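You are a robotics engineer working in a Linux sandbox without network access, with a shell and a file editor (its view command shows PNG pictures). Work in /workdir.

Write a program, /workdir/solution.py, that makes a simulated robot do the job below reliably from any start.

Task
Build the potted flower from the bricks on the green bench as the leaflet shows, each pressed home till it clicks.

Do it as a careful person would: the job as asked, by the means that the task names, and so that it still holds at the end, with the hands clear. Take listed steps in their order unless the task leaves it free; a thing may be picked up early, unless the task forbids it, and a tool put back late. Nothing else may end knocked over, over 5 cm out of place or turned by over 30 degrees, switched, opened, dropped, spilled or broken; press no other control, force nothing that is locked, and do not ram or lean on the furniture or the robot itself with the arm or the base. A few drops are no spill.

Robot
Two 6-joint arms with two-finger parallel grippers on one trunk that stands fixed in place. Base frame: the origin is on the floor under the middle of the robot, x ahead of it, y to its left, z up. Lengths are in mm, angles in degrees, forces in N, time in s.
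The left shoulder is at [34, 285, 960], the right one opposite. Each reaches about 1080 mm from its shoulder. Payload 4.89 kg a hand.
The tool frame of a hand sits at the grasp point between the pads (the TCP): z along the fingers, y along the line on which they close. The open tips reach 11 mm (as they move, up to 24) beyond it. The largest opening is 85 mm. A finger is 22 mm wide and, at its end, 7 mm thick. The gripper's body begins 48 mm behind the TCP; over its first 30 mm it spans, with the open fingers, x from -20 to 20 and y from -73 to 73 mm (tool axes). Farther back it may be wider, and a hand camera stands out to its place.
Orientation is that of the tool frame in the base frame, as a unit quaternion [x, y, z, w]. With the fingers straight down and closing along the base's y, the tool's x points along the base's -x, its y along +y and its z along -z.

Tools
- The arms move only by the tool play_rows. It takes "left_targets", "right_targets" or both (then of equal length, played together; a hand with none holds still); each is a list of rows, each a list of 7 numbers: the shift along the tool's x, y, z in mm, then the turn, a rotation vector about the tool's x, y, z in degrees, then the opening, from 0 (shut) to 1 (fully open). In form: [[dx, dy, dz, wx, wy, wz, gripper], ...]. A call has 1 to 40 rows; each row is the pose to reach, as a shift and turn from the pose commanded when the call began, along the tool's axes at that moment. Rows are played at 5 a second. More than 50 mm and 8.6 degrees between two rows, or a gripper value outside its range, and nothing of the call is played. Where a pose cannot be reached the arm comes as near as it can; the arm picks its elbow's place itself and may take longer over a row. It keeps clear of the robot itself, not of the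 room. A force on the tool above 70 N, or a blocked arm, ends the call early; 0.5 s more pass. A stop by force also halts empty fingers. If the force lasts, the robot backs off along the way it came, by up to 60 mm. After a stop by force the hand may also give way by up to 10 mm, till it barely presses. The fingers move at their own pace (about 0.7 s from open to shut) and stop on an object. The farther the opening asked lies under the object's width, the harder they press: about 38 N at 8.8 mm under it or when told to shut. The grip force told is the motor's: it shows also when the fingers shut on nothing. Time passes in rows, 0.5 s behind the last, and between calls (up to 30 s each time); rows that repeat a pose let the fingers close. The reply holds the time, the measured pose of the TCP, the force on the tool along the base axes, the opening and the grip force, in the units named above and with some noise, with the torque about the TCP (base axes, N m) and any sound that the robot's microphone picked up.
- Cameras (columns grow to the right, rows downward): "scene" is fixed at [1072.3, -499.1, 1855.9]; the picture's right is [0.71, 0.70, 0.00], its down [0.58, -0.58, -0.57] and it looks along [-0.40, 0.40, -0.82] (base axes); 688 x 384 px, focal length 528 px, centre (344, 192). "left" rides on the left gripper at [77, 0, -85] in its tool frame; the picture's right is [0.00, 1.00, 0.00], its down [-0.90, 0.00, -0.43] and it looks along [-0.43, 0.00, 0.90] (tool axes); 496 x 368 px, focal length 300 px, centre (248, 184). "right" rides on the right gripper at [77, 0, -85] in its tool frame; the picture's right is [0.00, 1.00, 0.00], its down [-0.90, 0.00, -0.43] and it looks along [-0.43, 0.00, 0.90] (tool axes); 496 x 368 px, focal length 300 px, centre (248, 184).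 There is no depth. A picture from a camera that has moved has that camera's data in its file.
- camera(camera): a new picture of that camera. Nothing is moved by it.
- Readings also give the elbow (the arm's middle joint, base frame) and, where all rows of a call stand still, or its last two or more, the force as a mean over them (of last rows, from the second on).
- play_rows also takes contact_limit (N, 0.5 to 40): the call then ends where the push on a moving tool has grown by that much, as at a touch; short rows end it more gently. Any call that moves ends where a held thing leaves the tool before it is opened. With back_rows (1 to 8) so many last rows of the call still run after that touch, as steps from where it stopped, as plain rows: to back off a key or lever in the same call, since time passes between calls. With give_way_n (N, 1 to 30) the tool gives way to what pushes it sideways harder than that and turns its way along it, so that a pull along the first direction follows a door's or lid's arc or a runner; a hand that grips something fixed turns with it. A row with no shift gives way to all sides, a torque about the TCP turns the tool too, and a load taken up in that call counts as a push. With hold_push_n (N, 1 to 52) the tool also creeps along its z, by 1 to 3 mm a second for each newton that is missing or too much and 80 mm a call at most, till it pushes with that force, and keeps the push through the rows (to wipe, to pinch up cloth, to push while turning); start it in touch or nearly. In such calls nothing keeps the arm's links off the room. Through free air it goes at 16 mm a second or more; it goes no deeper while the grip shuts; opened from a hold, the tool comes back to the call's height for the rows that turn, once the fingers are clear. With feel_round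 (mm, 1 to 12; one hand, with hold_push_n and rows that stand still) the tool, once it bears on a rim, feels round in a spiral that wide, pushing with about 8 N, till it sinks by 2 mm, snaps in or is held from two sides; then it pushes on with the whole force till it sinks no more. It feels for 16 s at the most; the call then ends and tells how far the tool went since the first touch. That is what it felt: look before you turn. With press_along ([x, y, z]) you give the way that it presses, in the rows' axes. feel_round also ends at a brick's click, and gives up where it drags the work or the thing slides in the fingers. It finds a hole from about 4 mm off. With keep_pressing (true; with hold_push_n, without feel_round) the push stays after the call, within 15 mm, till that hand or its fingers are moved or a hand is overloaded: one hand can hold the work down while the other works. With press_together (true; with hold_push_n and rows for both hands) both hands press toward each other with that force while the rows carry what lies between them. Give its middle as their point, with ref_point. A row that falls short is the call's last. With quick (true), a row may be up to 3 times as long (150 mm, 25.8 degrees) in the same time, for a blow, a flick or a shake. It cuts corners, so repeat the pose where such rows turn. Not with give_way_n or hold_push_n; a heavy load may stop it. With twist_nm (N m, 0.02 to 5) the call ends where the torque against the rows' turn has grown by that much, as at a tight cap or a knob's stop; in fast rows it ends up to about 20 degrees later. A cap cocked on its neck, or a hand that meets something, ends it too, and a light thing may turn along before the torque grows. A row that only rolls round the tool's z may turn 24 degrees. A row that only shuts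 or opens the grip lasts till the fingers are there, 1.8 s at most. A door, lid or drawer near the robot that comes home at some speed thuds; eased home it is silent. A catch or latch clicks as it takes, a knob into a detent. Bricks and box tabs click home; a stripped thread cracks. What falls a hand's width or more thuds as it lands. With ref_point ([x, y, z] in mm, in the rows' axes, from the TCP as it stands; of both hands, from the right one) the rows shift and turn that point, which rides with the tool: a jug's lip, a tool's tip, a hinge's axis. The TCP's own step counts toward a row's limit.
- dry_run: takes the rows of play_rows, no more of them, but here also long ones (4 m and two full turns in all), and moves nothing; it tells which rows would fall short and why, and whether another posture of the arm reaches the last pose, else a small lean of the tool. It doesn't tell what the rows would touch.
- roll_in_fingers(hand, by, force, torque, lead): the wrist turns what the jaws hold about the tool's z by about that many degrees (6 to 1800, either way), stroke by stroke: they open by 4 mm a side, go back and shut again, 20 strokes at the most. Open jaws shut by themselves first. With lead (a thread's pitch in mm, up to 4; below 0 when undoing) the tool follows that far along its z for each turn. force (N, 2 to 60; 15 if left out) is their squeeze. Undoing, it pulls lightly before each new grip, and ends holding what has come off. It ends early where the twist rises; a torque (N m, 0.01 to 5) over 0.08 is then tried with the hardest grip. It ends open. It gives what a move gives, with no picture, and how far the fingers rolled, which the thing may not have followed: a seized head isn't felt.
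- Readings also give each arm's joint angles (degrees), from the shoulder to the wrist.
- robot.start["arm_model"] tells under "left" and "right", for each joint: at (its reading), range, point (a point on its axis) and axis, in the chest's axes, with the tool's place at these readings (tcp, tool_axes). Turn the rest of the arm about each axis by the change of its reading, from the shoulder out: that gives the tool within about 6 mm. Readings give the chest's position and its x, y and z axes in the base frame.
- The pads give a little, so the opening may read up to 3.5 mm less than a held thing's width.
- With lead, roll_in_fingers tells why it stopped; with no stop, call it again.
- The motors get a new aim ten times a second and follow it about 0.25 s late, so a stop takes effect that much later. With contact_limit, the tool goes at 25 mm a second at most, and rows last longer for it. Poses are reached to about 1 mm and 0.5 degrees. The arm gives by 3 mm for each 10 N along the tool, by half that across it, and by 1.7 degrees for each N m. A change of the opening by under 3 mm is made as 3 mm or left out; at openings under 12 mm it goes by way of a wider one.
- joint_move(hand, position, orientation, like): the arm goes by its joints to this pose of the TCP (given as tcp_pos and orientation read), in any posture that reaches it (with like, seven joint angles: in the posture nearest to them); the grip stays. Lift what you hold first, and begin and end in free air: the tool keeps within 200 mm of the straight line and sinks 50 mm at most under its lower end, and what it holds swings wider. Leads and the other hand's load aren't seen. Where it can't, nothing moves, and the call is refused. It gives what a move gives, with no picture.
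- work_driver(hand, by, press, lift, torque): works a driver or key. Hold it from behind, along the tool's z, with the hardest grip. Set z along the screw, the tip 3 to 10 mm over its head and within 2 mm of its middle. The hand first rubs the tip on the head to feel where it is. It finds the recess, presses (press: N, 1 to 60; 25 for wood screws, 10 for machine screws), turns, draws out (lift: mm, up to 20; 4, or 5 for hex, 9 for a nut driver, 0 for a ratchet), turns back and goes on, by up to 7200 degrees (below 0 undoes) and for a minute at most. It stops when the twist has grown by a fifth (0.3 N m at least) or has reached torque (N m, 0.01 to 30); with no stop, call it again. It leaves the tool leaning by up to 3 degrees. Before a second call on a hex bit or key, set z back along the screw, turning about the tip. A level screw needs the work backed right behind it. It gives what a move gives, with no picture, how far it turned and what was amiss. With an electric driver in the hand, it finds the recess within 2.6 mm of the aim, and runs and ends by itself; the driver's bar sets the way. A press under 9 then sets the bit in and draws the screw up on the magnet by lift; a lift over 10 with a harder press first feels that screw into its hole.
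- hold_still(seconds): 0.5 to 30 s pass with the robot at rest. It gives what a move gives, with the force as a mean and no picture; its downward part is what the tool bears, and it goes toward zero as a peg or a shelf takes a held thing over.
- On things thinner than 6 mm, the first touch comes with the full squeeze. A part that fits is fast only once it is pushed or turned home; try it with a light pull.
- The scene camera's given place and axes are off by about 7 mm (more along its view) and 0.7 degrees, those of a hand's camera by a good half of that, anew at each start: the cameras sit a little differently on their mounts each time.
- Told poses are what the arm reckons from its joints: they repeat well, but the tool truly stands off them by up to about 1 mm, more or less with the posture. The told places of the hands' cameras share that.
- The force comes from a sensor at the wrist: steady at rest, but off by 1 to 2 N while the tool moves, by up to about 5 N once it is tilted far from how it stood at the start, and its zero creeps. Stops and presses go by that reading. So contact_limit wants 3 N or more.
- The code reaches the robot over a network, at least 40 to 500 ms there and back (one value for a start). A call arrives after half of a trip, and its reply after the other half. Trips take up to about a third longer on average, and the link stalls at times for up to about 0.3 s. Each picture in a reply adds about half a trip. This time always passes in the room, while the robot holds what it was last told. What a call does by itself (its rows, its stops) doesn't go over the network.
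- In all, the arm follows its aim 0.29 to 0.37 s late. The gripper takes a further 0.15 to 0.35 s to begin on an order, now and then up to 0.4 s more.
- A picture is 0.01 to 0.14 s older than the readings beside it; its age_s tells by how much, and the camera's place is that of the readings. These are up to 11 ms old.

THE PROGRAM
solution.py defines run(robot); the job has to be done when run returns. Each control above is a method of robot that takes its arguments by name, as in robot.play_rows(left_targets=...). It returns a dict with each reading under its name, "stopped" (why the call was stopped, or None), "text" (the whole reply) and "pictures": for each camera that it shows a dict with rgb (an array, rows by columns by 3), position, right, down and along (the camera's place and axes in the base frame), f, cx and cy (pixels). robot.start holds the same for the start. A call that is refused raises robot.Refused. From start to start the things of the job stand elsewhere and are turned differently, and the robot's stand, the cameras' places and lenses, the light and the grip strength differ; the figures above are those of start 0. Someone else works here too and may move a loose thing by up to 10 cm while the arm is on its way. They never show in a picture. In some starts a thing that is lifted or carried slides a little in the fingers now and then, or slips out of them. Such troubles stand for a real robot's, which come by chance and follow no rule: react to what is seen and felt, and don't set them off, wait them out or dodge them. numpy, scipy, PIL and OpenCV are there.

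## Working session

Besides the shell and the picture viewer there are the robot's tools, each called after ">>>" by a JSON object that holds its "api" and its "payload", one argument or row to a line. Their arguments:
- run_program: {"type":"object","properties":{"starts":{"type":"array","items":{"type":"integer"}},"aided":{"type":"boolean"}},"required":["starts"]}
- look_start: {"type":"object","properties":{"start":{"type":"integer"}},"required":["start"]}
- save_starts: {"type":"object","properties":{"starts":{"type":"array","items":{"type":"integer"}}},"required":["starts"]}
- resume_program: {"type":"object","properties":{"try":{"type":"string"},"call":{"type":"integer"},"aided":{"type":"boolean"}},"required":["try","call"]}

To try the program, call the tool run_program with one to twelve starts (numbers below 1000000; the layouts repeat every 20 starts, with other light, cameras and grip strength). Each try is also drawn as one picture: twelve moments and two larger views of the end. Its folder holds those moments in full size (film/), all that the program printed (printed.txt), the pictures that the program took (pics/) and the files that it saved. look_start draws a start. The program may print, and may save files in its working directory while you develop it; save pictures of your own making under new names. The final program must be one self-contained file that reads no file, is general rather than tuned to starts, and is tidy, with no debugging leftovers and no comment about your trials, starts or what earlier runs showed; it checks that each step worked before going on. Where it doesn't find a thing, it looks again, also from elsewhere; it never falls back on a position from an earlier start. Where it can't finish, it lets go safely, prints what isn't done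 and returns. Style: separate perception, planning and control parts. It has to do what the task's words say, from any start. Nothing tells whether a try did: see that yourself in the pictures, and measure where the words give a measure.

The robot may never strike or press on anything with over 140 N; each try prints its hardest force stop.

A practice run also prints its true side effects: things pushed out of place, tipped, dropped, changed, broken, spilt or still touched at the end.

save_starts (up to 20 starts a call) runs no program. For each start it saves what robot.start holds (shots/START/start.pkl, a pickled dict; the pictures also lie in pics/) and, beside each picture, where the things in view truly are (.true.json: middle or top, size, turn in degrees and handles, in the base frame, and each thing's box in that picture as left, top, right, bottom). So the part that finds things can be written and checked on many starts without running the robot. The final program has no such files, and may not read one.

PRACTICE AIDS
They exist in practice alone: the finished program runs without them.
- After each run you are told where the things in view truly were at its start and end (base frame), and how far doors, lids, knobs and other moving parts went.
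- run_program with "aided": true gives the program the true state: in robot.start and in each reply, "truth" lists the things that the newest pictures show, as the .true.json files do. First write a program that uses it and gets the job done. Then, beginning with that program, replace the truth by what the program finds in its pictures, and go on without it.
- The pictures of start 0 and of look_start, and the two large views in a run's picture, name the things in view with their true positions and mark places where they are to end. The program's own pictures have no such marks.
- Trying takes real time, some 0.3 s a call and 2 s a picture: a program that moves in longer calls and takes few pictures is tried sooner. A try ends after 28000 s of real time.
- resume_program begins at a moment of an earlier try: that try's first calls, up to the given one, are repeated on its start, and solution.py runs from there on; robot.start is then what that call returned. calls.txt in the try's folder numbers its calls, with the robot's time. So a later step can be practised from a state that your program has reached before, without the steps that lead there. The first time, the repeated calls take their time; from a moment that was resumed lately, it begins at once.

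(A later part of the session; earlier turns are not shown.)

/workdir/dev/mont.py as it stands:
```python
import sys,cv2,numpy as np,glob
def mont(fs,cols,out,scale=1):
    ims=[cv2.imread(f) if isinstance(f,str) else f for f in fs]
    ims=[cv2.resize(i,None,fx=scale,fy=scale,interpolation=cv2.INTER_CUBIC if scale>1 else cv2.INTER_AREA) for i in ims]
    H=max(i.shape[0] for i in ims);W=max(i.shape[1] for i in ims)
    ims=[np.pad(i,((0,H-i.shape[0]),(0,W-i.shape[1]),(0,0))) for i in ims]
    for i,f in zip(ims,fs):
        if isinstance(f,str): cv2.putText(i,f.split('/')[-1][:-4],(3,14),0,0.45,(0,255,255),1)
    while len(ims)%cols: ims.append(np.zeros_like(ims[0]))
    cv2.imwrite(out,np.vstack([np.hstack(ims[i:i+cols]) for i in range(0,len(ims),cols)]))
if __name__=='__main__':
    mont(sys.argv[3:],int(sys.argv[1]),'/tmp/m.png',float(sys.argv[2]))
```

```bash
cd /workdir; sed -n 1,300p src/c_plan.py
```

```text
# ======================================================================================================
# Planning
# ======================================================================================================

ROW_SHIFT, ROW_TURN = 40.0, 7.5
ROLL_LIMIT, ROLL_SPARE = 173.0, 6.0
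AMPLE_GAP, TRAVEL_MARGIN, ARM_MARGIN = 30.0, 8.0, 4.0
HAND_OVER_BENCH, LINKS_OVER_BENCH = 3.0, 45.0
TIP_CLEARANCE, OPENING_SPARE = 0.8, 12.0
LOOK_HEIGHT, LIFT, LOW_CLIMB, ABOVE_LEAFLET = 55.0, 30.0, 55.0, 340.0
BUILDER, EASY_REACH, STRAIGHT_AHEAD = "right", (420.0, 880.0), np.array([550.0, 0.0])
TILT_RANGE, EASY_TRANSFER = (-52.0, 80.0), 6.0
TRANSFER_TILTS = (0, 15, 25, 35, 45, 55, 70, -15, -30, -45, -51)
LANDING_RANKS = [round(1.3 * index + 0.02 * index ** 3) for index in range(40)]
ROUTE_RISES = (0, 15, 30, 50, 75, 105, 140, 180, 230, 290, 350)
PARKING = {"right": tool_pose((280, -560, 1250), -30), "left": tool_pose((317, 727, 1320), 70)}

Arm = namedtuple("Arm", "reached azimuth centres radii")


def arm_azimuth(side, wrists):
    """The heading of the arm's plane with the wrist at these places."""
    way = wrists - ARM_FOOT[side]
    spread = np.maximum(np.hypot(way[:, 0], way[:, 1]), WRIST_ASIDE + 1)
    return heading(way) - ARM_INWARD[side] * np.degrees(np.arcsin(WRIST_ASIDE / spread))


def arm_links(side, tools, roll_spare=ROLL_SPARE):
    """For a stack of tool poses: whether the arm reaches them, its heading, and balls that cover its links."""
    foot, approach = ARM_FOOT[side], tools[:, :3, 2]
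    wrist = tools[:, :3, 3] - WRIST_TO_TCP * approach - foot
    azimuth = np.radians(arm_azimuth(side, wrist + foot))
    out = np.stack([np.cos(azimuth), np.sin(azimuth), 0 * azimuth], 1)
    across = np.stack([-np.sin(azimuth), np.cos(azimuth), 0 * azimuth], 1)
    ahead = np.cross(approach, across)
    ahead /= np.maximum(np.linalg.norm(ahead, axis=1, keepdims=True), 1e-6)
    aside = ARM_INWARD[side] * across
    knuckle = wrist - WRIST_AHEAD * ahead
    forearm_end = knuckle - WRIST_ASIDE * aside
    span = np.linalg.norm(forearm_end, axis=1)
    rise = np.arctan2(forearm_end[:, 2], np.sum(forearm_end * out, 1))
    rise += np.arccos(np.clip((UPPER_ARM ** 2 + span ** 2 - FOREARM ** 2) / (2 * UPPER_ARM * span), -1, 1))
    elbow = UPPER_ARM * (out * np.cos(rise)[:, None] + np.outer(np.sin(rise), (0, 0, 1)))
    roll = np.degrees(np.arctan2(np.sum(tools[:, :3, 1] * ahead, 1), np.sum(tools[:, :3, 1] * across, 1)))
    reached = ((span < UPPER_ARM + FOREARM - 3) & (span > 150) & (np.abs(roll) < ROLL_LIMIT - roll_spare)
               & (np.abs(np.sum(approach * across, 1)) < 0.93))
    links = ((0.6 * elbow + 138 * aside, elbow + 138 * aside, 56, 4), (elbow, elbow + 160 * aside, 60, 4),
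             (elbow, forearm_end, 46, 12), (forearm_end - 35 * aside, knuckle, 48, 6),
             (knuckle - 30 * ahead, wrist, 48, 5),
             (wrist - 25 * approach, wrist + (WRIST_TO_TCP - FLANGE_TO_TCP) * approach, FLANGE_RADIUS, 6))
    centres = [a[:, None] + (b - a)[:, None] * np.linspace(0, 1, count)[:, None] for a, b, _, count in links]
    radii = np.concatenate([np.full(count, float(radius)) for _, _, radius, count in links])
    return Arm(reached, np.degrees(azimuth), np.concatenate(centres, 1) + foot, radii)


def place_balls(tools, balls):
    return balls[:, :3] @ tools[:, :3, :3].transpose(0, 2, 1) + tools[:, None, :3, 3]


def robot_balls(tools):
    """Balls that amply cover the arms and hands, given each side's tool pose."""
    balls, hand = [], np.vstack(hand_balls(FULL_OPENING))
    for side, tool in tools.items():
        arm = arm_links(side, tool[None])
        balls += [np.c_[arm.centres[0], arm.radii], np.c_[carry(tool, hand[:, :3]), hand[:, 3]]]
    return np.vstack(balls) + (0, 0, 0, 15)


def glide(side, start, goal, shift=ROW_SHIFT, turn=ROW_TURN):
    """Poses on the straight way from start to goal, one for each row, turning the way the wrist allows."""
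    ends = np.stack([start, goal])
    azimuths = arm_azimuth(side, ends[:, :3, 3] - WRIST_TO_TCP * ends[:, :3, 2])
    angles = np.array([yaw_and_tilt(start), yaw_and_tilt(goal)])
    angles[:, 0] = azimuths + wrap(angles[:, 0] - azimuths)
    way, swing = goal[:3, 3] - start[:3, 3], angles[1] - angles[0]
    count = max(1, int(np.ceil(max(np.linalg.norm(way) / shift, np.linalg.norm(swing) / turn))))
    while True:
        shares = np.concatenate([[0], (np.arange(count) + 0.5) / count if count > 1 else [], [1]])
        places = start[:3, 3] + np.outer(shares, way)
        sway = arm_azimuth(side, places)
        sway -= sway[0] + shares * (sway[-1] - sway[0])
        yaws, tilts = angles[0, 0] + shares * swing[0] + sway, angles[0, 1] + shares * swing[1]
        if np.hypot(np.diff(yaws), np.diff(tilts)).max() <= turn + 0.3:
            return [*tool_pose(places, yaws, tilts)[1:-1], goal]
        count += 1


def overhead(side, tool, height):
    """Poses at that height over the tool: straight above, drawn toward the arm's foot, turned or swung outward."""
    if tool[2, 3] > height - 1:
        return [tool]
    above, (yaw, tilt) = np.append(tool[:2, 3], height), yaw_and_tilt(tool)
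    inward = (ARM_FOOT[side] - above) * (1, 1, 0)
    outward = ARM_INWARD[side] * np.cross((0, 0, 1), inward)
    return [tool_pose(above + pull * inward + swing * outward, yaw + turn, tilt) for pull, swing, turn
            in ((0, 0, 0), (0.1, 0, 0), (0.25, 0, 0), (0.05, 0, -25), (0.05, 0, 25), (0.05, 0.08, 0))]


def outward_at(side, tool):
    """The level direction from the arm's foot to the tool."""
    way = (tool[:3, 3] - ARM_FOOT[side]) * (1, 1, 0)
    return way / np.linalg.norm(way)


def swung_out(side, start, goal):
    """The pose half way between two, moved away from the arm's foot so that the way bends round it."""
    way = [start, *glide(side, start, goal)]
    middle = way[len(way) // 2]
    return shifted(middle, outward_at(side, middle) * distance(start, goal) / 6)


class Room:
    """What an arm has to keep clear of: its stand, the bench, the leaflet, and all parts or the given ones."""

    def __init__(self, top, side=BUILDER, parts=None):
        self.side, self.bench = side, top.height
        self.boxes = stand_boxes(side) + top.fixtures + [part.box for part in (top.parts() if parts is None else parts)]

    def gaps(self, tools, opening, held=None, roll_spare=ROLL_SPARE):
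        """Per tool pose: the gap left by the fingers and what they hold, and that of the rest of the arm."""
        tools = np.asarray(tools)
        arm = arm_links(self.side, tools, roll_spare)
        fingers, body = hand_balls(round(opening))
        if held is not None:
            fingers = np.vstack([fingers, part_balls(held)])
        centres = np.concatenate([arm.centres, place_balls(tools, body)], 1)
        radii = np.concatenate([arm.radii, body[:, 3]])
        floor = self.bench + np.repeat([LINKS_OVER_BENCH, HAND_OVER_BENCH], [len(arm.radii), len(body)])
        is_possible = arm.reached & (centres[..., 2] - radii > floor).all(1)
        finger_gap = box_gaps(place_balls(tools, fingers), fingers[:, 3], self.boxes, AMPLE_GAP)
        return finger_gap, np.where(is_possible, box_gaps(centres, radii, self.boxes, AMPLE_GAP), -np.inf)

    def gap(self, tools, opening, held=None, roll_spare=ROLL_SPARE):
        return np.minimum(*self.gaps(tools, opening, held, roll_spare))

    def gap_from_above(self, tools, opening, held=None, roll_spare=ROLL_SPARE):
        """Per tool pose: the least gap on the last stretch of the way down to it."""
        stack = np.concatenate([shifted(np.asarray(tools), (0, 0, height)) for height in (0, 20, LOOK_HEIGHT)])
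        fingers, arm = self.gaps(stack, opening, held, roll_spare)
        return np.minimum(fingers, arm - ARM_MARGIN).reshape(3, -1).min(0)

    def route(self, start, goal, opening, held=None):
        """The lowest clear way from start to goal as a list of row poses, or None."""
        ends, known = self.gap([start, goal], opening, held, 0), {}

        def is_clear(*stops):
            for first, second in pairwise(stops):
                leg = first.tobytes() + second.tobytes()
                if leg not in known:
                    known[leg] = self.gap(glide(self.side, first, second, 15.0), opening, held, 0).min()
                if first is not second and known[leg] < min(margin, max(ends.min(), -AMPLE_GAP) - 0.5):
                    return False
            return True

        low, high = sorted([start[2, 3], goal[2, 3]])
        lowest = self.bench + ABOVE_LEAFLET if high > self.bench + 1.4 * ABOVE_LEAFLET else low
        for margin, rise in product((TRAVEL_MARGIN, 1.0) if ends[1] >= 0 else (), ROUTE_RISES):
            ups = islice((up for up in overhead(self.side, start, lowest + rise) if is_clear(start, up)), 2)
            downs = islice((down for down in overhead(self.side, goal, lowest + rise) if is_clear(down, goal)), 2)
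            for up, down in product(ups, downs):
                for stops in ((up, down), (up, swung_out(self.side, up, down), down)):
                    if is_clear(*stops):
                        legs = [leg for leg in pairwise((start, *stops, goal)) if leg[0] is not leg[1]]
                        return [tool for leg in legs for tool in glide(self.side, *leg)]
        return None


def facing_yaw(side, spots):
    """The tool's yaw that has the camera on the near side and the wrist in the middle of its range."""
    return heading(np.asarray(spots) - ARM_FOOT[side])


def effort(start, tools):
    """A rough measure of how long the way to each pose takes."""
    return np.linalg.norm(tools[:, :3, 3] - start[:3, 3], axis=1) / 2500 + (1 - tools[:, :3, 0] @ start[:3, 0]) / 8


def vantages(top, start, visited, lowest):
    """Poses of the builder's hand over the bench, best first by how much of interest its camera would newly see."""
    places = top.cells[::5, ::5][(grown(top.bare, 5) | cells_near(STRAIGHT_AHEAD, 280))[::5, ::5]]
    places = np.vstack([places + (0, 0, max(height, lowest)) for height in (190, 280)])
    tools = np.vstack([tool_pose(places, facing_yaw(BUILDER, places) + yaw) for yaw in (-90, -30, 30, 90, 160)])
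    tools = tools[arm_links(BUILDER, tools).reached]
    for earlier in visited:
        far = np.linalg.norm(tools[:, :3, 3] - earlier[:3, 3], axis=1) > 120
        tools = tools[far | (tools[:, :3, 0] @ earlier[:3, 0] < 0.7)]
    interest = top.interest.ravel()
    chosen = np.argsort(-interest)[:1500]
    points = np.float32(top.cells.reshape(-1, 3)[chosen])
    gains = np.concatenate([well_seen(np.float32(batch @ USUAL_MOUNT), points) @ interest[chosen]
                            for batch in np.array_split(tools, 10)])
    return tools[np.argsort(-gains / (1 + effort(start, tools)))[:200]]


def close_ups(spot, start, eyes):
    """Poses of the builder's hand that show a spot from near by, best first: from another side than the eyes."""
    sight = carry(USUAL_MOUNT, np.outer((190, 260, 340), (0, -0.17, 1)))
    yaws, tilts, depths = (grid.ravel() for grid in np.meshgrid(np.arange(0, 360, 20), (-25, 0, 20, 45), range(3)))
    tools = tool_pose((0, 0, 0), yaws, tilts)
    tools[:, :3, 3] = spot - np.einsum("nij,nj->ni", tools[:, :3, :3], sight[depths])
    lines = (tools @ USUAL_MOUNT)[:, :3, 3] - spot
    lines /= np.linalg.norm(lines, axis=1, keepdims=True)
    sameness = np.max([lines @ (eye - spot) / np.linalg.norm(eye - spot) for eye in eyes] + [0 * tilts + 0.55], 0)
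    return tools[np.argsort(effort(start, tools) + 0.15 * depths + np.abs(tilts) / 300 + 2 * sameness)]


def calibration_poses(top):
    """Close views of the base plate that differ in turn, height, offset and tilt."""
    middle = top.base[:3, 3]
    for yaw, ahead, aside, height, tilt in ((-100, 40, 25, 100, 0), (-45, 0, 0, 65, 0), (-20, 75, -55, 160, 0),
                                            (0, 15, 0, 90, 20), (45, 20, 0, 70, 0), (90, 50, -20, 95, 0),
                                            (145, 10, 0, 75, 0)):
        frame = level_pose(*middle, facing_yaw(BUILDER, middle) + yaw)
        yield tool_pose(carry(frame, (ahead, aside, height)), heading(frame[:3, 0]), tilt)


Style = namedtuple("Style", "tilt skew slide lift", defaults=(0, 0, 0, 0))
Grasp = namedtuple("Grasp", "side part style tool width breadth opening")


def grips(part, bench, style=Style()):
    """Tool poses that have the part between the fingers by two opposite walls, with its width and its breadth there.

    The tool may tilt about the closing line, stand askew to the walls, slide along them and hold them higher up.
    """
    corners = corners_of(part.box)
    floor = bench + TIP_CLEARANCE + FINGER_WIDTH / 2 * abs(np.sin(np.radians(style.tilt)))
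    low, high = corners[:, 2].min(), corners[:, 2].max()
    tip_height = max(floor, (low + high) / 2 - 5.2, high - 28) + style.lift
    for line, width, length in zip(part.pose[:3, :2].T, part.kind.size[:2], part.kind.size[1::-1]):
        if abs(line[2]) < 0.5 and width < FULL_OPENING - 12 and abs(style.slide) < length / 2 - 10:
            for side in (line, -line):
                tool = tool_pose((0, 0, 0), heading(side) - 90 + style.skew, style.tilt)
                tip = part.middle + 3 * tool[:3, 2] + style.slide * np.cross(side, (0, 0, 1))
                tool[:3, 3] = (*tip[:2], tip_height) - tip_reach(width) * tool[:3, 2]
                yield tool, width, np.ptp(corners @ tool[:3, 1])


def grasps(room, part, styles):
    """The grasps in these styles that the arm can make, each with the gap that it leaves."""
    spare = OPENING_SPARE if room.side == BUILDER else 2 * OPENING_SPARE
    found = [Grasp(room.side, part, style, tool, width, breadth, min(FULL_OPENING, 2 * np.ceil((breadth + spare) / 2)))
             for style in styles for tool, width, breadth in grips(part, room.bench, style)]
    options = []
    for opening in {grasp.opening for grasp in found}:
        group = [grasp for grasp in found if grasp.opening == opening and grasp.breadth < opening - 6]
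        if group:
            options += zip(group, room.gap_from_above([grasp.tool for grasp in group], opening))
    return [(grasp, gap) for grasp, gap in options if gap > 0.5]


def regrasp(top, grasp):
    """The same grasp on the part as the newest picture shows it, or None if it is no longer about there."""
    for part in top.fresh:
        if part.kind == grasp.part.kind and part.pose[:3, 2] @ grasp.part.pose[:3, 2] > 0.95:
            room = Room(top, grasp.side, top.parts(part))
            for tool, width, breadth in grips(part, top.height, grasp.style):
                if (width == grasp.width and distance(tool, grasp.tool) < 12 and turn_between(tool, grasp.tool) < 12
                        and room.gap_from_above([tool], grasp.opening, None, 0)[0] > -0.5):
                    return grasp._replace(part=part, tool=tool, breadth=breadth)
    return None


def as_held(grasp):
    """The part in the tool frame, once the closing fingers have turned it square to their pads."""
    part = moved([grasp.part], inverse(grasp.tool))[0]
    return squared(part, max((*part.pose[:3, :2].T, *-part.pose[:3, :2].T), key=itemgetter(1)), (0, 1, 0))


def discredit(grasp, failed):
    """A cost for being like one of the grasps that have failed."""
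    return 4 * sum(distance(grasp.tool, tool) < 15 and turn_between(grasp.tool, tool) < 8 for tool in failed)


def seatings(top, number, held, width):
    """The turns of a held part in its slot at which the fingers and the arm stay clear, with tool pose and gap."""
    slot, room = SLOTS[number], Room(top, BUILDER, top.parts(built=number))
    turns = [level_pose(0, 0, 0, angle) for angle in range(0, 360, slot.kind.symmetry)]
    tools = top.base @ slot.place @ np.array(turns) @ inverse(held.pose)
    fingers, _ = room.gaps(tools, width + 1)
    _, arm = room.gaps(np.vstack([tools, shifted(tools, (0, 0, LOOK_HEIGHT))]), width + OPENING_SPARE)
    return [(turn, tool, gap) for turn, tool, finger_gap, gap in zip(turns, tools, fingers, arm.reshape(2, -1).min(0))
            if finger_gap > -0.5 and gap > ARM_MARGIN]


def is_held_square(held):
    """Whether the part sits so in the fingers that a push along them goes straight through its middle."""
    return -held.pose[2, 2] > np.cos(np.radians(4)) and abs(held.middle[0]) < 6


def neighbour_clearance(top):
    """A small level shift away from a part of the same layer that is already in place."""
    slot, before = SLOTS[top.built], SLOTS[top.built - 1]
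    away = top.base[:3, :3] @ slot.place[:3, 3] * (1, 1, 0)
    return 1.5 * away / np.linalg.norm(away) if before.step == slot.step else np.zeros(3)


def push_range(number):
```

```bash
cd /workdir; sed -n 300,540p src/c_plan.py
```

```text
def push_range(number):
    """The least and the most force for a slot's part; one that juts out and levers on the stem gets no least."""
    firm = min(30, 8 + 3 * len(studs_under(number)))
    return 0 if SLOTS[number].kind == SHORT_PETAL else firm, firm


def lies_in_slot(top, part):
    """Whether a loose part sits over the studs of the next slot, so that it only has to be pressed."""
    slot = SLOTS[top.built]
    offset = inverse(top.base @ slot.place) @ part.pose
    return (part.kind == slot.kind and np.hypot(*offset[:2, 3]) < 2 and abs(offset[2, 3] - 2) < 4.5
            and offset[2, 2] > 0.99 and abs(wrap(heading(offset[:3, 0]), slot.kind.symmetry)) < 4)


def is_on_plant(top, part):
    """Whether a part lies on the plant or hangs close over it."""
    return is_over(part, top.plant, 30)


def prying_poses(top, side, tool, held, width):
    """Poses that lean a stuck part over its edge, in the direction in which the base plate gives most hold."""
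    underside, options = corners_of(moved([held], tool)[0].box)[::2], []
    lean = np.degrees(np.arctan(50 / max(underside[:, 2].min() - top.height, 75)))
    for angle in range(0, 360, 20):
        way, axis = level_pose(0, 0, 0, angle)[:3, :2].T
        pivot = underside[(underside @ way).argmax()]
        tools = [pose(pivot, share * lean * axis) @ pose(-pivot) @ tool for share in np.linspace(0, 1, 25)]
        if Room(top, side).gaps(tools, width, None, 0)[1].min() > 0:
            options.append((((corners_of(top.plant[0].box) - pivot) @ way).max(), tools))
    return max(options, key=itemgetter(0), default=(0, [tool]))[1]


def pressing_poses(top, number, start):
    """Poses of the shut fingertips on a slot's part: over the middle of what bears it, then over its ends.

    Above the stem a push on an end would lever the bloom off, so there the middle is pressed twice.
    """
    slot, studs = SLOTS[number], studs_under(number)
    frame = top.base @ slot.place @ pose((*studs.mean(0), slot.kind.top + tip_reach(0)))
    tools = tool_pose(frame[:3, 3], heading(frame[:3, 0]) + np.arange(0, 360, 90))
    gaps = Room(top).gaps(tools, 0)[1]
    tool = min(zip(tools, gaps), key=lambda way: awkwardness(*way) + turn_between(start, way[0]) / 100)[0]
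    is_pot = all(other.kind != STEM for other in SLOTS[:number + 1])
    return [shifted(tool, frame[:3, 0] * x) for x in ((0, -PITCH, PITCH) if is_pot else (0, 0))]


def awkwardness(tool, gap):
    """Small where the wrist is near the middle of its range and the arm has room."""
    return abs(wrap(yaw_and_tilt(tool)[0] - facing_yaw(BUILDER, tool[:3, 3]))) / 60 + max(0, 25 - gap) / 5


def direct_grasps(top, part, number, others):
    """The grasps from straight above that let the builder set the part in a slot, as (cost, grasp)."""
    if part.stands_on(top.height):
        for grasp, gap in grasps(Room(top, BUILDER, others), part, [Style()]):
            ways = seatings(top, number, as_held(grasp), grasp.width)
            if ways:
                yield (min(awkwardness(*way[1:]) for way in ways) + awkwardness(grasp.tool, AMPLE_GAP)
                       + max(0, 6 - gap) + (grasp.width > 40), grasp)


def is_handy(top, part, without):
    """Whether the builder can take the part from straight above, even when the plant has grown up to its slot."""
    numbers = [number for number in range(top.built, len(SLOTS)) if SLOTS[number].kind == part.kind]
    return all(any(direct_grasps(top, part, number, top.parts(without, number))) for number in numbers[-1:])


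def orient_base(top):
    """Of the two ways that the leaves can point on the square base plate, picks the one with more room to work."""
    def cost(base):
        top.base, total = base, 0.0
        for number, slot in enumerate(SLOTS):
            total += min((awkwardness(tool, gap) for grip, width, _ in grips(Part(slot.kind, np.eye(4)), 0.0)
                          for _, tool, gap in seatings(top, number, Part(slot.kind, inverse(grip)), width)),
                         default=100)
        return total

    top.base = min(turned(top.base, (0, 90)), key=cost)


def free_spots(top, radius, near, without=None):
    """Places on the bench, well in from its edge; the best first: near by and with free bench for that radius."""
    bench = top.bare
    for part in top.loose + top.plant[:1]:
        bench |= cells_near(part.middle, part.kind.size[0] / 2 + 2 * CELL)
    bench = closed(np.pad(bench, 5), 5)[5:-5, 5:-5] & ~top.cluttered
    inland = cv2.distanceTransform(np.uint8(np.pad(bench, 1)), cv2.DIST_L2, 5)[1:-1, 1:-1] * CELL
    spots = top.cells[inland > radius + CELL]
    clearance = box_gaps(spots[:, None] + (0, 0, 5), 0.0, Room(top, BUILDER, top.parts(without)).boxes, radius)
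    cost = np.linalg.norm(spots - near, axis=1) + 12 * (radius - clearance)
    return spots[[index for index in np.argsort(cost) if clearance[index] > radius / 2]]


def fingertip_height(tool, opening):
    """The height of the fingers' lowest corner."""
    return tool[2, 3] + tip_reach(opening) * tool[2, 2] - FINGER_WIDTH / 2 * abs(tool[2, 0])


def landing(held, width, spot, yaw, tilt):
    """The tool pose that sets a held part down on the spot, as low as part and fingers allow."""
    tool = tool_pose((0, 0, 0), yaw, tilt)
    part = moved([held], tool)[0]
    return shifted(tool, spot - (*part.middle[:2], min(part.lowest, fingertip_height(tool, width))))


def landings(top, side, held, width, start, tilt, without=None):
    """Tool poses that set a held part down on free bench in the builder's easy reach, those near the start first."""
    room, roll = Room(top, side, top.parts(without)), wrap(yaw_and_tilt(start)[0] - facing_yaw(side, start[:3, 3]))
    spots = free_spots(top, np.hypot(*held.kind.size[:2]) / 2 + 18, start[:3, 3], without)
    reach = np.linalg.norm((spots - ARM_FOOT[BUILDER])[:, :2], axis=1)
    spots = spots[(np.linalg.norm(spots - top.base[:3, 3], axis=1) > 150)
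                  & (reach > EASY_REACH[0]) & (reach < EASY_REACH[1])]
    rolls = sorted((roll, *range(-150, 151, 30)), key=lambda other: abs(other - roll))
    for spot in spots[[rank for rank in LANDING_RANKS if rank < len(spots)]]:
        tools = np.array([landing(held, width, spot, facing_yaw(side, spot) + yaw, tilt) for yaw in rolls])
        yield from tools[room.gap_from_above(tools, width + OPENING_SPARE, held) > 6][:5:2]


def righting_tilts(held):
    """Tilts of the tool at which to set a held part down, each with how far from upright it then still is.

    A plate that is let go at a slant falls onto its underside.
    """
    level = np.degrees(np.arctan2(held.pose[0, 2], -held.pose[2, 2]))
    for rest in (0, 90, 180) if held.kind.height == BRICK else (0, 30, 58, 68, 180):
        tilts = [tilt for tilt in wrap(level + np.array([-rest, rest])) if TILT_RANGE[0] < tilt < TILT_RANGE[1]]
        yield from ((tilt, rest) for tilt in dict.fromkeys(np.round(tilts, 3)))


Transfer = namedtuple("Transfer", "cost grasp landing")
NO_TRANSFER = Transfer(np.inf, None, None)


def transfer_styles(stands):
    return [Style(*style) for style in product(TRANSFER_TILTS, (0, -12, 12, -24, 24) if stands else (0, -20, 20),
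                                               (0, -16, 16, -32, 32), (0,) if stands else (0, 2, 5))]


def lean_of(part):
    return np.degrees(np.arccos(np.clip(part.pose[2, 2], -1, 1)))


def clears_bench(grasp, tilt):
    """Whether the hand and the wrist stay off the bench when the part is set down at that tilt."""
    tool, body = landing(as_held(grasp), grasp.width, np.zeros(3), 0, tilt), hand_balls(round(grasp.opening))[1]
    return (carry(tool, (0, 0, -FLANGE_TO_TCP))[2] - FLANGE_RADIUS > LINKS_OVER_BENCH
            and (carry(tool, body[:, :3])[:, 2] - body[:, 3]).min() > HAND_OVER_BENCH)


def transfer_options(top, part, others, failed):
    """Grasps of either arm, as (cost, grasp, the tilt at which to set the part down again); the cheapest first."""
    styles, lean, groups = transfer_styles(part.stands_on(top.height)), lean_of(part), defaultdict(list)
    is_raised = part.lowest > top.height + 2
    for side in ARM_FOOT:
        for grasp, gap in grasps(Room(top, side, others), part, styles):
            for tilt, rest in righting_tilts(as_held(grasp)):
                if (rest < lean + 10 or is_raised) and clears_bench(grasp, tilt):
                    cost = grasp_cost(grasp, gap) + abs(tilt) / 30 + rest / 20 + discredit(grasp, failed)
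                    groups[side, rest].append((cost + 8 * (rest > max(0, lean - 45) and not is_raised), grasp, tilt))
    return sorted((way for ways in groups.values() for way in nsmallest(6, ways, itemgetter(0))), key=itemgetter(0))


def grasp_cost(grasp, gap):
    tilt, skew, slide, lift = np.abs(grasp.style)
    slant = abs(grasp.tool[:3, 1] @ grasp.part.pose[:3, 2])
    return (tilt / 30 + skew / 6 + slide / 8 + lift / 2 + max(0, 10 - gap) / 2 + 5 * slant
            + 4 * (grasp.side != BUILDER))


def lands_well(top, part, without):
    """Whether the builder can take a part that is set down so or, if it stays on its side or back, turn it on."""
    part = put_down(part, top.height)
    if part.upright:
        return is_handy(top, part, without)
    if lean_of(part) < 75:
        return True
    styles = [style for style in transfer_styles(False) if not style.skew and not style.lift]
    ways = grasps(Room(top, BUILDER, top.parts(without)), part, styles)
    return any(rest < lean_of(part) - 45 and clears_bench(grasp, tilt) for grasp, gap in ways
               if gap > 10 for tilt, rest in righting_tilts(as_held(grasp)))


def lowest_landing(room, start, tools, width, held):
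    """The first of these landing poses that a low way leads to, else the one with the lowest way, as (cost, pose)."""
    best = np.inf, None
    for tool in tools:
        way = room.route(start, shifted(tool, (0, 0, LIFT)), width, held)
        if way:
            climb = max(row[2, 3] for row in way) - max(start[2, 3], way[-1][2, 3])
            best = min(best, (max(0.0, climb - LOW_CLIMB) / 50, tool), key=itemgetter(0))
        if best[0] == 0:
            break
    return best


def plan_transfer(top, part, starts, failed):
    """A grasp and a landing pose that bring a part within the builder's reach or nearer to upright."""
    best = NO_TRANSFER
    for cost, grasp, tilt in transfer_options(top, part, top.parts(part), failed):
        if cost >= best.cost:
            break
        room, held = Room(top, grasp.side, top.parts(part)), as_held(grasp)
        if room.route(starts[grasp.side], shifted(grasp.tool, (0, 0, LOOK_HEIGHT)), FULL_OPENING):
            tools = landings(top, grasp.side, held, grasp.width, grasp.tool, tilt, part)
            tools = islice((tool for tool in tools if lands_well(top, moved([held], tool)[0], part)), 8)
            extra, tool = lowest_landing(room, shifted(grasp.tool, (0, 0, LIFT)), tools, grasp.width, held)
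            best = min(best, Transfer(cost + extra, grasp, tool), key=itemgetter(0))
    return best


def make_way(top, part, cost, failed):
    """The loose parts that bar a grasp on this one at much less than that cost; their places are to stay free."""
    def gap(parts):
        return Room(top, grasp.side, parts).gap_from_above([grasp.tool], grasp.opening)[0]

    for least, grasp, _ in transfer_options(top, part, top.plant, failed)[:1]:
        if least < cost - 3:
            blockers = [other for other in top.loose if other is not part and gap([other]) < min(6, gap([]))]
            hand = carry(grasp.tool, [(0, 0, 0), (0, 0, -100), USUAL_MOUNT[:3, 3]])
            for spot in [*hand, *(other.middle for other in blockers)]:
                top.cluttered |= cells_near(spot, 60)
            return blockers
    return []


def best_transfer(top, parts, starts, failed):
    """The easiest transfer of one of these parts or, if none is easy, of a part that is in their way; or None."""
    def cheapest(choice):
        return min((plan_transfer(top, part, starts, failed) for part in choice), key=itemgetter(0),
                   default=NO_TRANSFER)

    plan = cheapest(parts)
    if plan.cost > EASY_TRANSFER:
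        blockers = [other for part in parts for other in make_way(top, part, plan.cost, failed)]
        plan = min(plan, cheapest(blockers), key=itemgetter(0))
    return plan if plan.grasp else None
```

```bash
cd /workdir; sed -n 1,311p src/a_model.py
```

```text
"""Builds the potted flower of the brick leaflet.

The file has five parts: what is known beforehand (bricks, leaflet, robot), perception, planning,
control, and the job itself. Lengths are in mm, angles in degrees, forces in N; a pose is a 4 x 4 matrix.
"""
from collections import defaultdict, namedtuple
from copy import copy
from dataclasses import dataclass
from functools import cached_property, lru_cache
from heapq import nsmallest
from itertools import islice, pairwise, product
from operator import itemgetter

import cv2
import numpy as np
from scipy.optimize import least_squares
from scipy.spatial.transform import Rotation

# ======================================================================================================
# What is known beforehand
# ======================================================================================================

PITCH, PLAY = 16.0, 0.2
BRICK, PLATE = 19.2, 6.4
STUD_HEIGHT, STUD_RADII, BEVEL = 4.2, (4.65, 2.85), 0.15
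WALL, TUBE_RADII = 3.0, (6.6, 4.8)
USUAL_BENCH_HEIGHT = 740.0


def stud_grid(long, wide):
    return PITCH * np.array([(i - (long - 1) / 2, j - (wide - 1) / 2)
                             for i in range(long) for j in range(wide)]).reshape(-1, 2)


class Kind(namedtuple("Kind", "colour long wide height studded")):
    """A sort of part. Its frame sits in the middle of its underside, x along its length, z up."""

    @property
    def size(self):
        return np.array([self.long * PITCH - PLAY, self.wide * PITCH - PLAY, self.height])

    @property
    def top(self):
        return self.height + STUD_HEIGHT * self.studded

    @property
    def studs(self):
        return stud_grid(self.long, self.wide * self.studded)

    @property
    def tubes(self):
        return stud_grid(self.long - 1, self.wide - 1)

    @property
    def symmetry(self):
        """The smallest turn about its upright that leaves it looking the same."""
        return 90 if self.long == self.wide else 180

    def __str__(self):
        sort = "brick" if self.height == BRICK else "plate" if self.studded else "tile"
        return f"{self.colour} {self.wide}x{self.long} {sort}"


BASE = Kind("blue", 6, 6, PLATE, True)
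POT = Kind("orange", 4, 2, BRICK, True)
SOIL = Kind("black", 4, 2, PLATE, True)
STEM = Kind("green", 2, 2, BRICK, True)
LEAVES = Kind("green", 6, 2, PLATE, True)
LONG_PETAL = Kind("red", 4, 2, BRICK, True)
SHORT_PETAL = Kind("red", 2, 2, BRICK, True)
HEART = Kind("yellow", 2, 2, BRICK, True)
CAP = Kind("white", 2, 2, PLATE, False)

# The leaflet's steps 2 to 11, layer on layer over the base plate: (kind, x, y in studs, turn).
LAYERS = (
    ((POT, 0, -1, 0), (POT, 0, 1, 0)),
    ((POT, -1, 0, 90), (POT, 1, 0, 90)),
    ((SOIL, 0, -1, 0), (SOIL, 0, 1, 0)),
    ((STEM, 0, 0, 0),),
    ((LEAVES, 0, 0, 0),),
    ((STEM, 0, 0, 0),),
    ((LONG_PETAL, 0, 0, 0),),
    ((HEART, 0, 0, 0), (SHORT_PETAL, -2, 0, 0), (SHORT_PETAL, 2, 0, 0)),
    ((LONG_PETAL, 0, 0, 0),),
    ((CAP, 0, 0, 0),),
)

LEAFLET_WIDTH, LEAFLET_HEIGHT, LEAFLET_DEPTH, LEAFLET_LEAN = 420.0, 297.0, 193.0, 27.0

ARM_FOOT = {"right": np.array([60.0, -420.0, 960.0]), "left": np.array([60.0, 420.0, 960.0])}
ARM_INWARD = {"right": 1.0, "left": -1.0}
UPPER_ARM, FOREARM, WRIST_ASIDE, WRIST_AHEAD, WRIST_TO_TCP = 425.0, 392.0, 136.0, 100.0, 242.0
FLANGE_TO_TCP, FLANGE_RADIUS = 117.0, 42.0
FULL_OPENING, FINGER_WIDTH = 85.0, 22.0
CORNERS = np.array([(x, y, z) for x in (-1, 1) for y in (-1, 1) for z in (-1, 1)])
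USUAL_MOUNT = np.array([[0, -0.90251, -0.43067, 76.9], [1, 0, 0, 0], [0, -0.43067, 0.90251, -84.3], [0, 0, 0, 1]])


def tip_reach(opening):
    """How far the fingertips stand beyond the TCP: they swing on links as they close."""
    return np.sqrt(57.5 ** 2 - (opening / 2 - 5.5) ** 2) - 33.1


def pose(position=(0, 0, 0), turn=(0, 0, 0)):
    """A pose from a position and a rotation vector."""
    result = np.eye(4)
    result[:3, :3] = cv2.Rodrigues(np.radians(np.array(turn, float)))[0]
    result[:3, 3] = position
    return result


def level_pose(x, y, z, yaw):
    return pose((x, y, z), (0, 0, yaw))


def shifted(start, shift):
    """The same pose, moved along the base axes."""
    return pose(shift) @ start


def inverse(frame):
    return np.linalg.inv(frame)


def carry(frame, points):
    return np.asarray(points) @ frame[:3, :3].T + frame[:3, 3]


def heading(vector):
    return np.degrees(np.arctan2(vector[..., 1], vector[..., 0]))


def wrap(angle, period=360.0):
    return (angle + period / 2) % period - period / 2


def distance(first, second):
    return np.linalg.norm(first[:3, 3] - second[:3, 3])


def turn_between(first, second):
    return np.degrees(np.arccos(np.clip((np.sum(first[:3, :3] * second[:3, :3]) - 1) / 2, -1, 1)))


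def typical_pose(poses):
    poses = np.array(poses)
    return pose(np.median(poses[:, :3, 3], 0), Rotation.from_matrix(poses[:, :3, :3]).mean().as_rotvec(degrees=True))


def tool_pose(position, yaw, tilt=0.0):
    """Fingers down, turned by yaw, then tilted about their closing line; a positive tilt lifts the camera.

    Arrays of positions and angles give a stack of poses.
    """
    x, y, z, yaw, tilt = np.broadcast_arrays(*np.moveaxis(position, -1, 0), np.radians(yaw), np.radians(tilt))
    cos, sin, down, lean, zero = np.cos(yaw), np.sin(yaw), -np.cos(tilt), np.sin(tilt), np.zeros(x.shape)
    rows = np.array([[down * cos, -sin, -lean * cos, x], [down * sin, cos, -lean * sin, y],
                     [lean, zero, down, z], [zero, zero, zero, zero + 1]])
    return np.moveaxis(rows, (0, 1), (-2, -1))


def yaw_and_tilt(tool):
    yaw = heading(tool[:3, 1]) - 90
    return yaw, np.degrees(np.arctan2(tool[2, 0], -tool[2, 2]))


@lru_cache(maxsize=None)
def hand_balls(opening):
    """Balls (x, y, z, radius in the tool frame) that cover the fingers, and those that cover the rest."""
    half, tip = opening / 2, tip_reach(opening)
    fingers = [(x, side * (half + radius), tip - back, radius) for side in (-1, 1)
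               for back, radius in ((3.5, 3.5), (9, 4), (15, 5), (22, 6), (30, 7))
               for x in np.linspace(radius - 11, 11 - radius, 4)]
    joint, knuckle = np.array([half + 22, tip - 51]), np.array([59, -80])
    body = [(x, side * y, z, 10) for side in (-1, 1) for x in (-9, 9)
            for y, z in [(half + 11, tip - 40)] + [joint + (knuckle - joint) * t for t in (0, 0.33, 0.66, 1)]]
    body += [(0, y, -70, 22) for y in (-36, -12, 12, 36)] + [(0, 0, -100, 39), (50, 0, -105, 20)]
    body += [(84, y, -97, 27) for y in (-10, 10)] + [(-48, y, z, 12) for y in (-9, 9) for z in (-92, -113)]
    return np.array(fingers), np.array(body, float)


def leaflet_boxes(foot, margin):
    """The leaning board and the prop behind it; their frame is in the middle of the board's lower edge."""
    board = foot @ pose(turn=(-LEAFLET_LEAN, 0, 0)) @ pose((0, 2, LEAFLET_HEIGHT / 2))
    prop = foot @ pose((0, LEAFLET_DEPTH - 55, 75))
    return [(board, np.array([LEAFLET_WIDTH / 2, 2, LEAFLET_HEIGHT / 2]) + margin),
            (prop, np.array([LEAFLET_WIDTH / 2, 55, 75]) + margin)]


def stand_boxes(side):
    """What a hand may meet of the robot itself: the beam, the post on it, and the other arm when it is parked."""
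    return [(pose((0, 0, 905)), np.array([140, 560, 65])), (pose((0, 0, 1050)), np.array([70, 70, 450])),
            (pose((50, 440 * ARM_INWARD[side], 1200)), np.array([200, 170, 260]))]


def corners_of(box):
    frame, half = box
    return carry(frame, CORNERS * half)


def box_gaps(centres, radii, boxes, ample):
    """For each row of balls: the least gap between them and any of the boxes, but no more than `ample`."""
    gaps, radii = np.full(centres.shape[:2], ample), np.broadcast_to(radii, centres.shape[:2])
    low, high = (centres - radii[..., None] - ample), (centres + radii[..., None] + ample)
    least, most = low.min((0, 1), initial=np.inf), high.max((0, 1), initial=-np.inf)
    for frame, half in boxes:
        middle, extent = frame[:3, 3], np.abs(frame[:3, :3]) @ half
        if (least < middle + extent).all() and (most > middle - extent).all():
            near = (low[..., 2] < middle[2] + extent[2]) & (low[..., 0] < middle[0] + extent[0])
            outside = np.abs((centres[near] - middle) @ frame[:3, :3]) - half
            apart = np.linalg.norm(np.maximum(outside, 0), axis=1) + np.minimum(outside.max(1), 0)
            gaps[near] = np.minimum(gaps[near], apart - radii[near])
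    return gaps.min(1)


Slot = namedtuple("Slot", "step kind place")


def leaflet_slots():
    """Where each part belongs in the base plate's frame, in building order."""
    slots, floor = [], BASE.height
    for step, layer in enumerate(LAYERS, start=2):
        slots += [Slot(step, kind, level_pose(x * PITCH, y * PITCH, floor, turn)) for kind, x, y, turn in layer]
        floor += layer[0][0].height
    return slots


def studs_under(number):
    """The studs that a slot's part goes onto, in the slot's frame."""
    slot = SLOTS[number]
    below = [part for part in assembly(inverse(slot.place), number) if abs(part.pose[2, 3] + part.kind.height) < 1]
    studs = np.vstack([carry(part.pose, np.pad(part.kind.studs, ((0, 0), (0, 1)))) for part in below])
    return studs[(np.abs(studs[:, :2]) < slot.kind.size[:2] / 2).all(1), :2]


SLOTS = leaflet_slots()
KINDS = tuple(dict.fromkeys(slot.kind for slot in SLOTS))


@dataclass(eq=False)
class Part:
    """`blur` tells how coarse the picture was in which it was found, in mm for each pixel."""

    kind: Kind
    pose: np.ndarray
    blur: float = 1.0

    @property
    def middle(self):
        return carry(self.pose, (0, 0, self.kind.height / 2))

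    @property
    def upright(self):
        return self.pose[2, 2] > 0.99

    @cached_property
    def box(self):
        """Its bounds with the studs, as (pose of the middle, half sizes)."""
        half = np.append(self.kind.size[:2], self.kind.top) / 2
        return self.pose @ pose((0, 0, half[2])), half

    @property
    def lowest(self):
        return corners_of(self.box)[:, 2].min()

    def stands_on(self, height):
        return self.upright and abs(self.pose[2, 3] - height) < 2.5


def put_down(part, height):
    """The part raised or lowered till it lies on a level top."""
    return Part(part.kind, shifted(part.pose, (0, 0, height - part.lowest)))


def squared(part, direction, goal):
    """The part turned about its middle by the least turn that brings a direction onto the goal."""
    turn = np.cross(direction, goal) / np.sinc(np.arccos(min(direction @ goal, 1.0)) / np.pi)
    return Part(part.kind, pose(part.middle, np.degrees(turn)) @ pose(-part.middle) @ part.pose)


def part_balls(part):
    """Balls that cover a part's top and underside."""
    half = part.kind.size[:2] / 2 - 3
    grid = [(x, y, z) for x in np.linspace(-1, 1, 2 * part.kind.long + 1) * half[0]
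            for y in np.linspace(-1, 1, 3) * half[1] for z in (3.0, part.kind.top - 3)]
    return np.c_[carry(part.pose, grid), np.full(len(grid), 3.0)]


def is_over(part, others, within):
    """Whether a part would meet one of the others if it sank by so much."""
    balls = part_balls(part)
    lowered = balls[:, :3] - np.outer(np.linspace(within / 3, within, 3), (0, 0, 1))[:, None]
    return box_gaps(lowered, balls[:, 3], [other.box for other in others], 1.0).min() < 0


def moved(parts, frame):
    return [Part(part.kind, frame @ part.pose) for part in parts]


def assembly(base_pose, count):
    """The base plate with the first so many parts on it."""
    return [Part(BASE, base_pose)] + [Part(slot.kind, base_pose @ slot.place) for slot in SLOTS[:count]]


class Trouble(Exception):
    """A step that did not work out; the job decides what to try next."""


# A picture that makes no sense may also upset the sums; that is dealt with like any other trouble.
SETBACKS = (Trouble, ValueError, IndexError, cv2.error)
```

```bash
cd /workdir; cat dev/state.py dev/common.py; cat dev/far.py | head -60
```

```text
"""state.py RUN STOP... : replays a run with its own source and pickles the worktop at those calls to /tmp/st_RUN_STOP.pkl"""
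import sys,os; sys.path.insert(0,'/workdir/dev')
from replay import *
def dump(job,path):
    t=job.top; P=lambda p:(tuple(p.kind),p.pose)
    d={k:v for k,v in t.__dict__.items() if k not in('loose','fresh','clues')}
    d.update(loose=[P(p) for p in t.loose],clues=[tuple(c) for c in t.clues])
    pickle.dump(dict(top=d,held=job.held and P(job.held),width=job.held_width,hand=job.hand.pose,side=job.hand.side,opening=job.hand.opening,fix=job.hands['right'].camera_fix,failed=job.failed_grasps),open(path,'wb'))
if __name__=='__main__':
    run=sys.argv[1]; stops=sorted(map(int,sys.argv[2:])); L=load(run); m=module(run,f'/workdir/runs/{run}/solution.py'); m.print=lambda *a:None
    class F(Fake):
        def __getattr__(s,n):
            if s.i in stops: dump(job,f'/tmp/st_{run}_{s.i}.pkl')
            return Fake.__getattr__(s,n)
    f=F(L,stops[-1]); code=open(f'/workdir/runs/{run}/solution.py').read()
    if 'deliberate drops' in code:
        m._run=lambda r:None; exec(code.split('# ---- development logger: deliberate drops')[1],m.__dict__); m.experiment(f)
    job=m.Job(f)
    try: job.build()
    except Diverged as e: print(e)
import pickle,json,sys,time,os
for _f in ('a_model','b_see','b_see2','b_see3','c_plan','d_control','e_job'):
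    exec(compile(open(f'/workdir/src/{_f}.py').read(),f'/workdir/src/{_f}.py','exec'))
from mont import mont
np.set_printoptions(suppress=True,precision=2,linewidth=200)
NAMES={'blue base plate':BASE,'orange two-by-four brick':POT,'black two-by-four building plate':SOIL,'green two-by-two brick':STEM,'green two-by-six building plate':LEAVES,'red two-by-four brick':LONG_PETAL,'red two-by-two brick':SHORT_PETAL,'yellow two-by-two brick':HEART,'white two-by-two building tile':CAP}
def parts_of(truth): return [Part(NAMES[t['name']],level_pose(*t['centre'][:2],t['foot_top_z'][0],t['yaw'])) for t in truth if t['name'] in NAMES]
PAL=np.uint8([(255,0,255),(150,190,160),(128,128,128),(255,255,255),(0,0,0),(0,0,220),(0,128,255),(0,230,230),(0,120,0),(220,60,0)])
def lab(v):
    im=PAL[v.labels].copy(); im[~v.open_field]//=2; return im
def draw(v,groups,k=2,others=()):
    im=cv2.resize(np.uint8(v.rgb[...,::-1]),None,fx=k,fy=k,interpolation=cv2.INTER_CUBIC)
    for g in groups:
        p,_,_=visible_edges(v,g,[o for o in others if o not in g]); u=v.project(p); u=u[v.look_up(v.open_field,u)]
        for x,y in (u*k).astype(int): im[y:y+2,x:x+2]=(255,255,0)
    return im
def state(run,i):
    d=pickle.load(open(f'/tmp/st_{run}_{i}.pkl','rb')); top=Worktop(); top.__dict__.update(d['top']); P=lambda p:Part(Kind(*p[0]),p[1])
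    top.loose=[P(p) for p in top.loose]; top.clues=[Clue(*c) for c in top.clues]; d['held']=d['held'] and P(d['held']); return top,d
def view_of(L,i,fix=None):
    j=i; side=L['calls'][i][1]['camera']
    while L['calls'][j][0]=='camera': j-=1
    return View(L['calls'][i][2]['pictures'][side],fix,L['calls'][j][2][side+'_width'])
from layouts import *
for s in range(20):
    T=things(s);B=[t for t in T if 'leaf' not in t['name']]
    for t in B:
        P=np.array(t['centre'][:2]);dr=np.linalg.norm(P-[60,-420]);dl=np.linalg.norm(P-[60,420])
        if dr>990: print(s,t['name'],t['centre'],t['yaw'],'R %.0f L %.0f'%(dr,dl), 'relyaw R %.0f'%((t['yaw']-np.degrees(np.arctan2(P[1]+420,P[0]-60))+90)%180-90))
# reach vs tilt
from scipy.optimize import minimize
for th in (0,10,20,30,35,40,45,50,55,60,70):
    best=0
    for ph in np.radians(np.arange(-30,31,1)):
        t=np.radians(th); tz=np.array([np.sin(t)*np.cos(ph),np.sin(t)*np.sin(ph),-np.cos(t)])
        d5=np.cross(tz,[0,1,0]);d5/=np.linalg.norm(d5)
        if d5[0]<0:d5=-d5
        off=242*tz+100*d5+[0,136,0]
        wz=750-off[2]-960
        r=np.sqrt(816**2-wz**2)
        d=np.hypot(r+off[0],off[1])
        if d>best:best=d;b=(np.degrees(ph),wz+960)
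    print(th,round(best),np.round(b))
```

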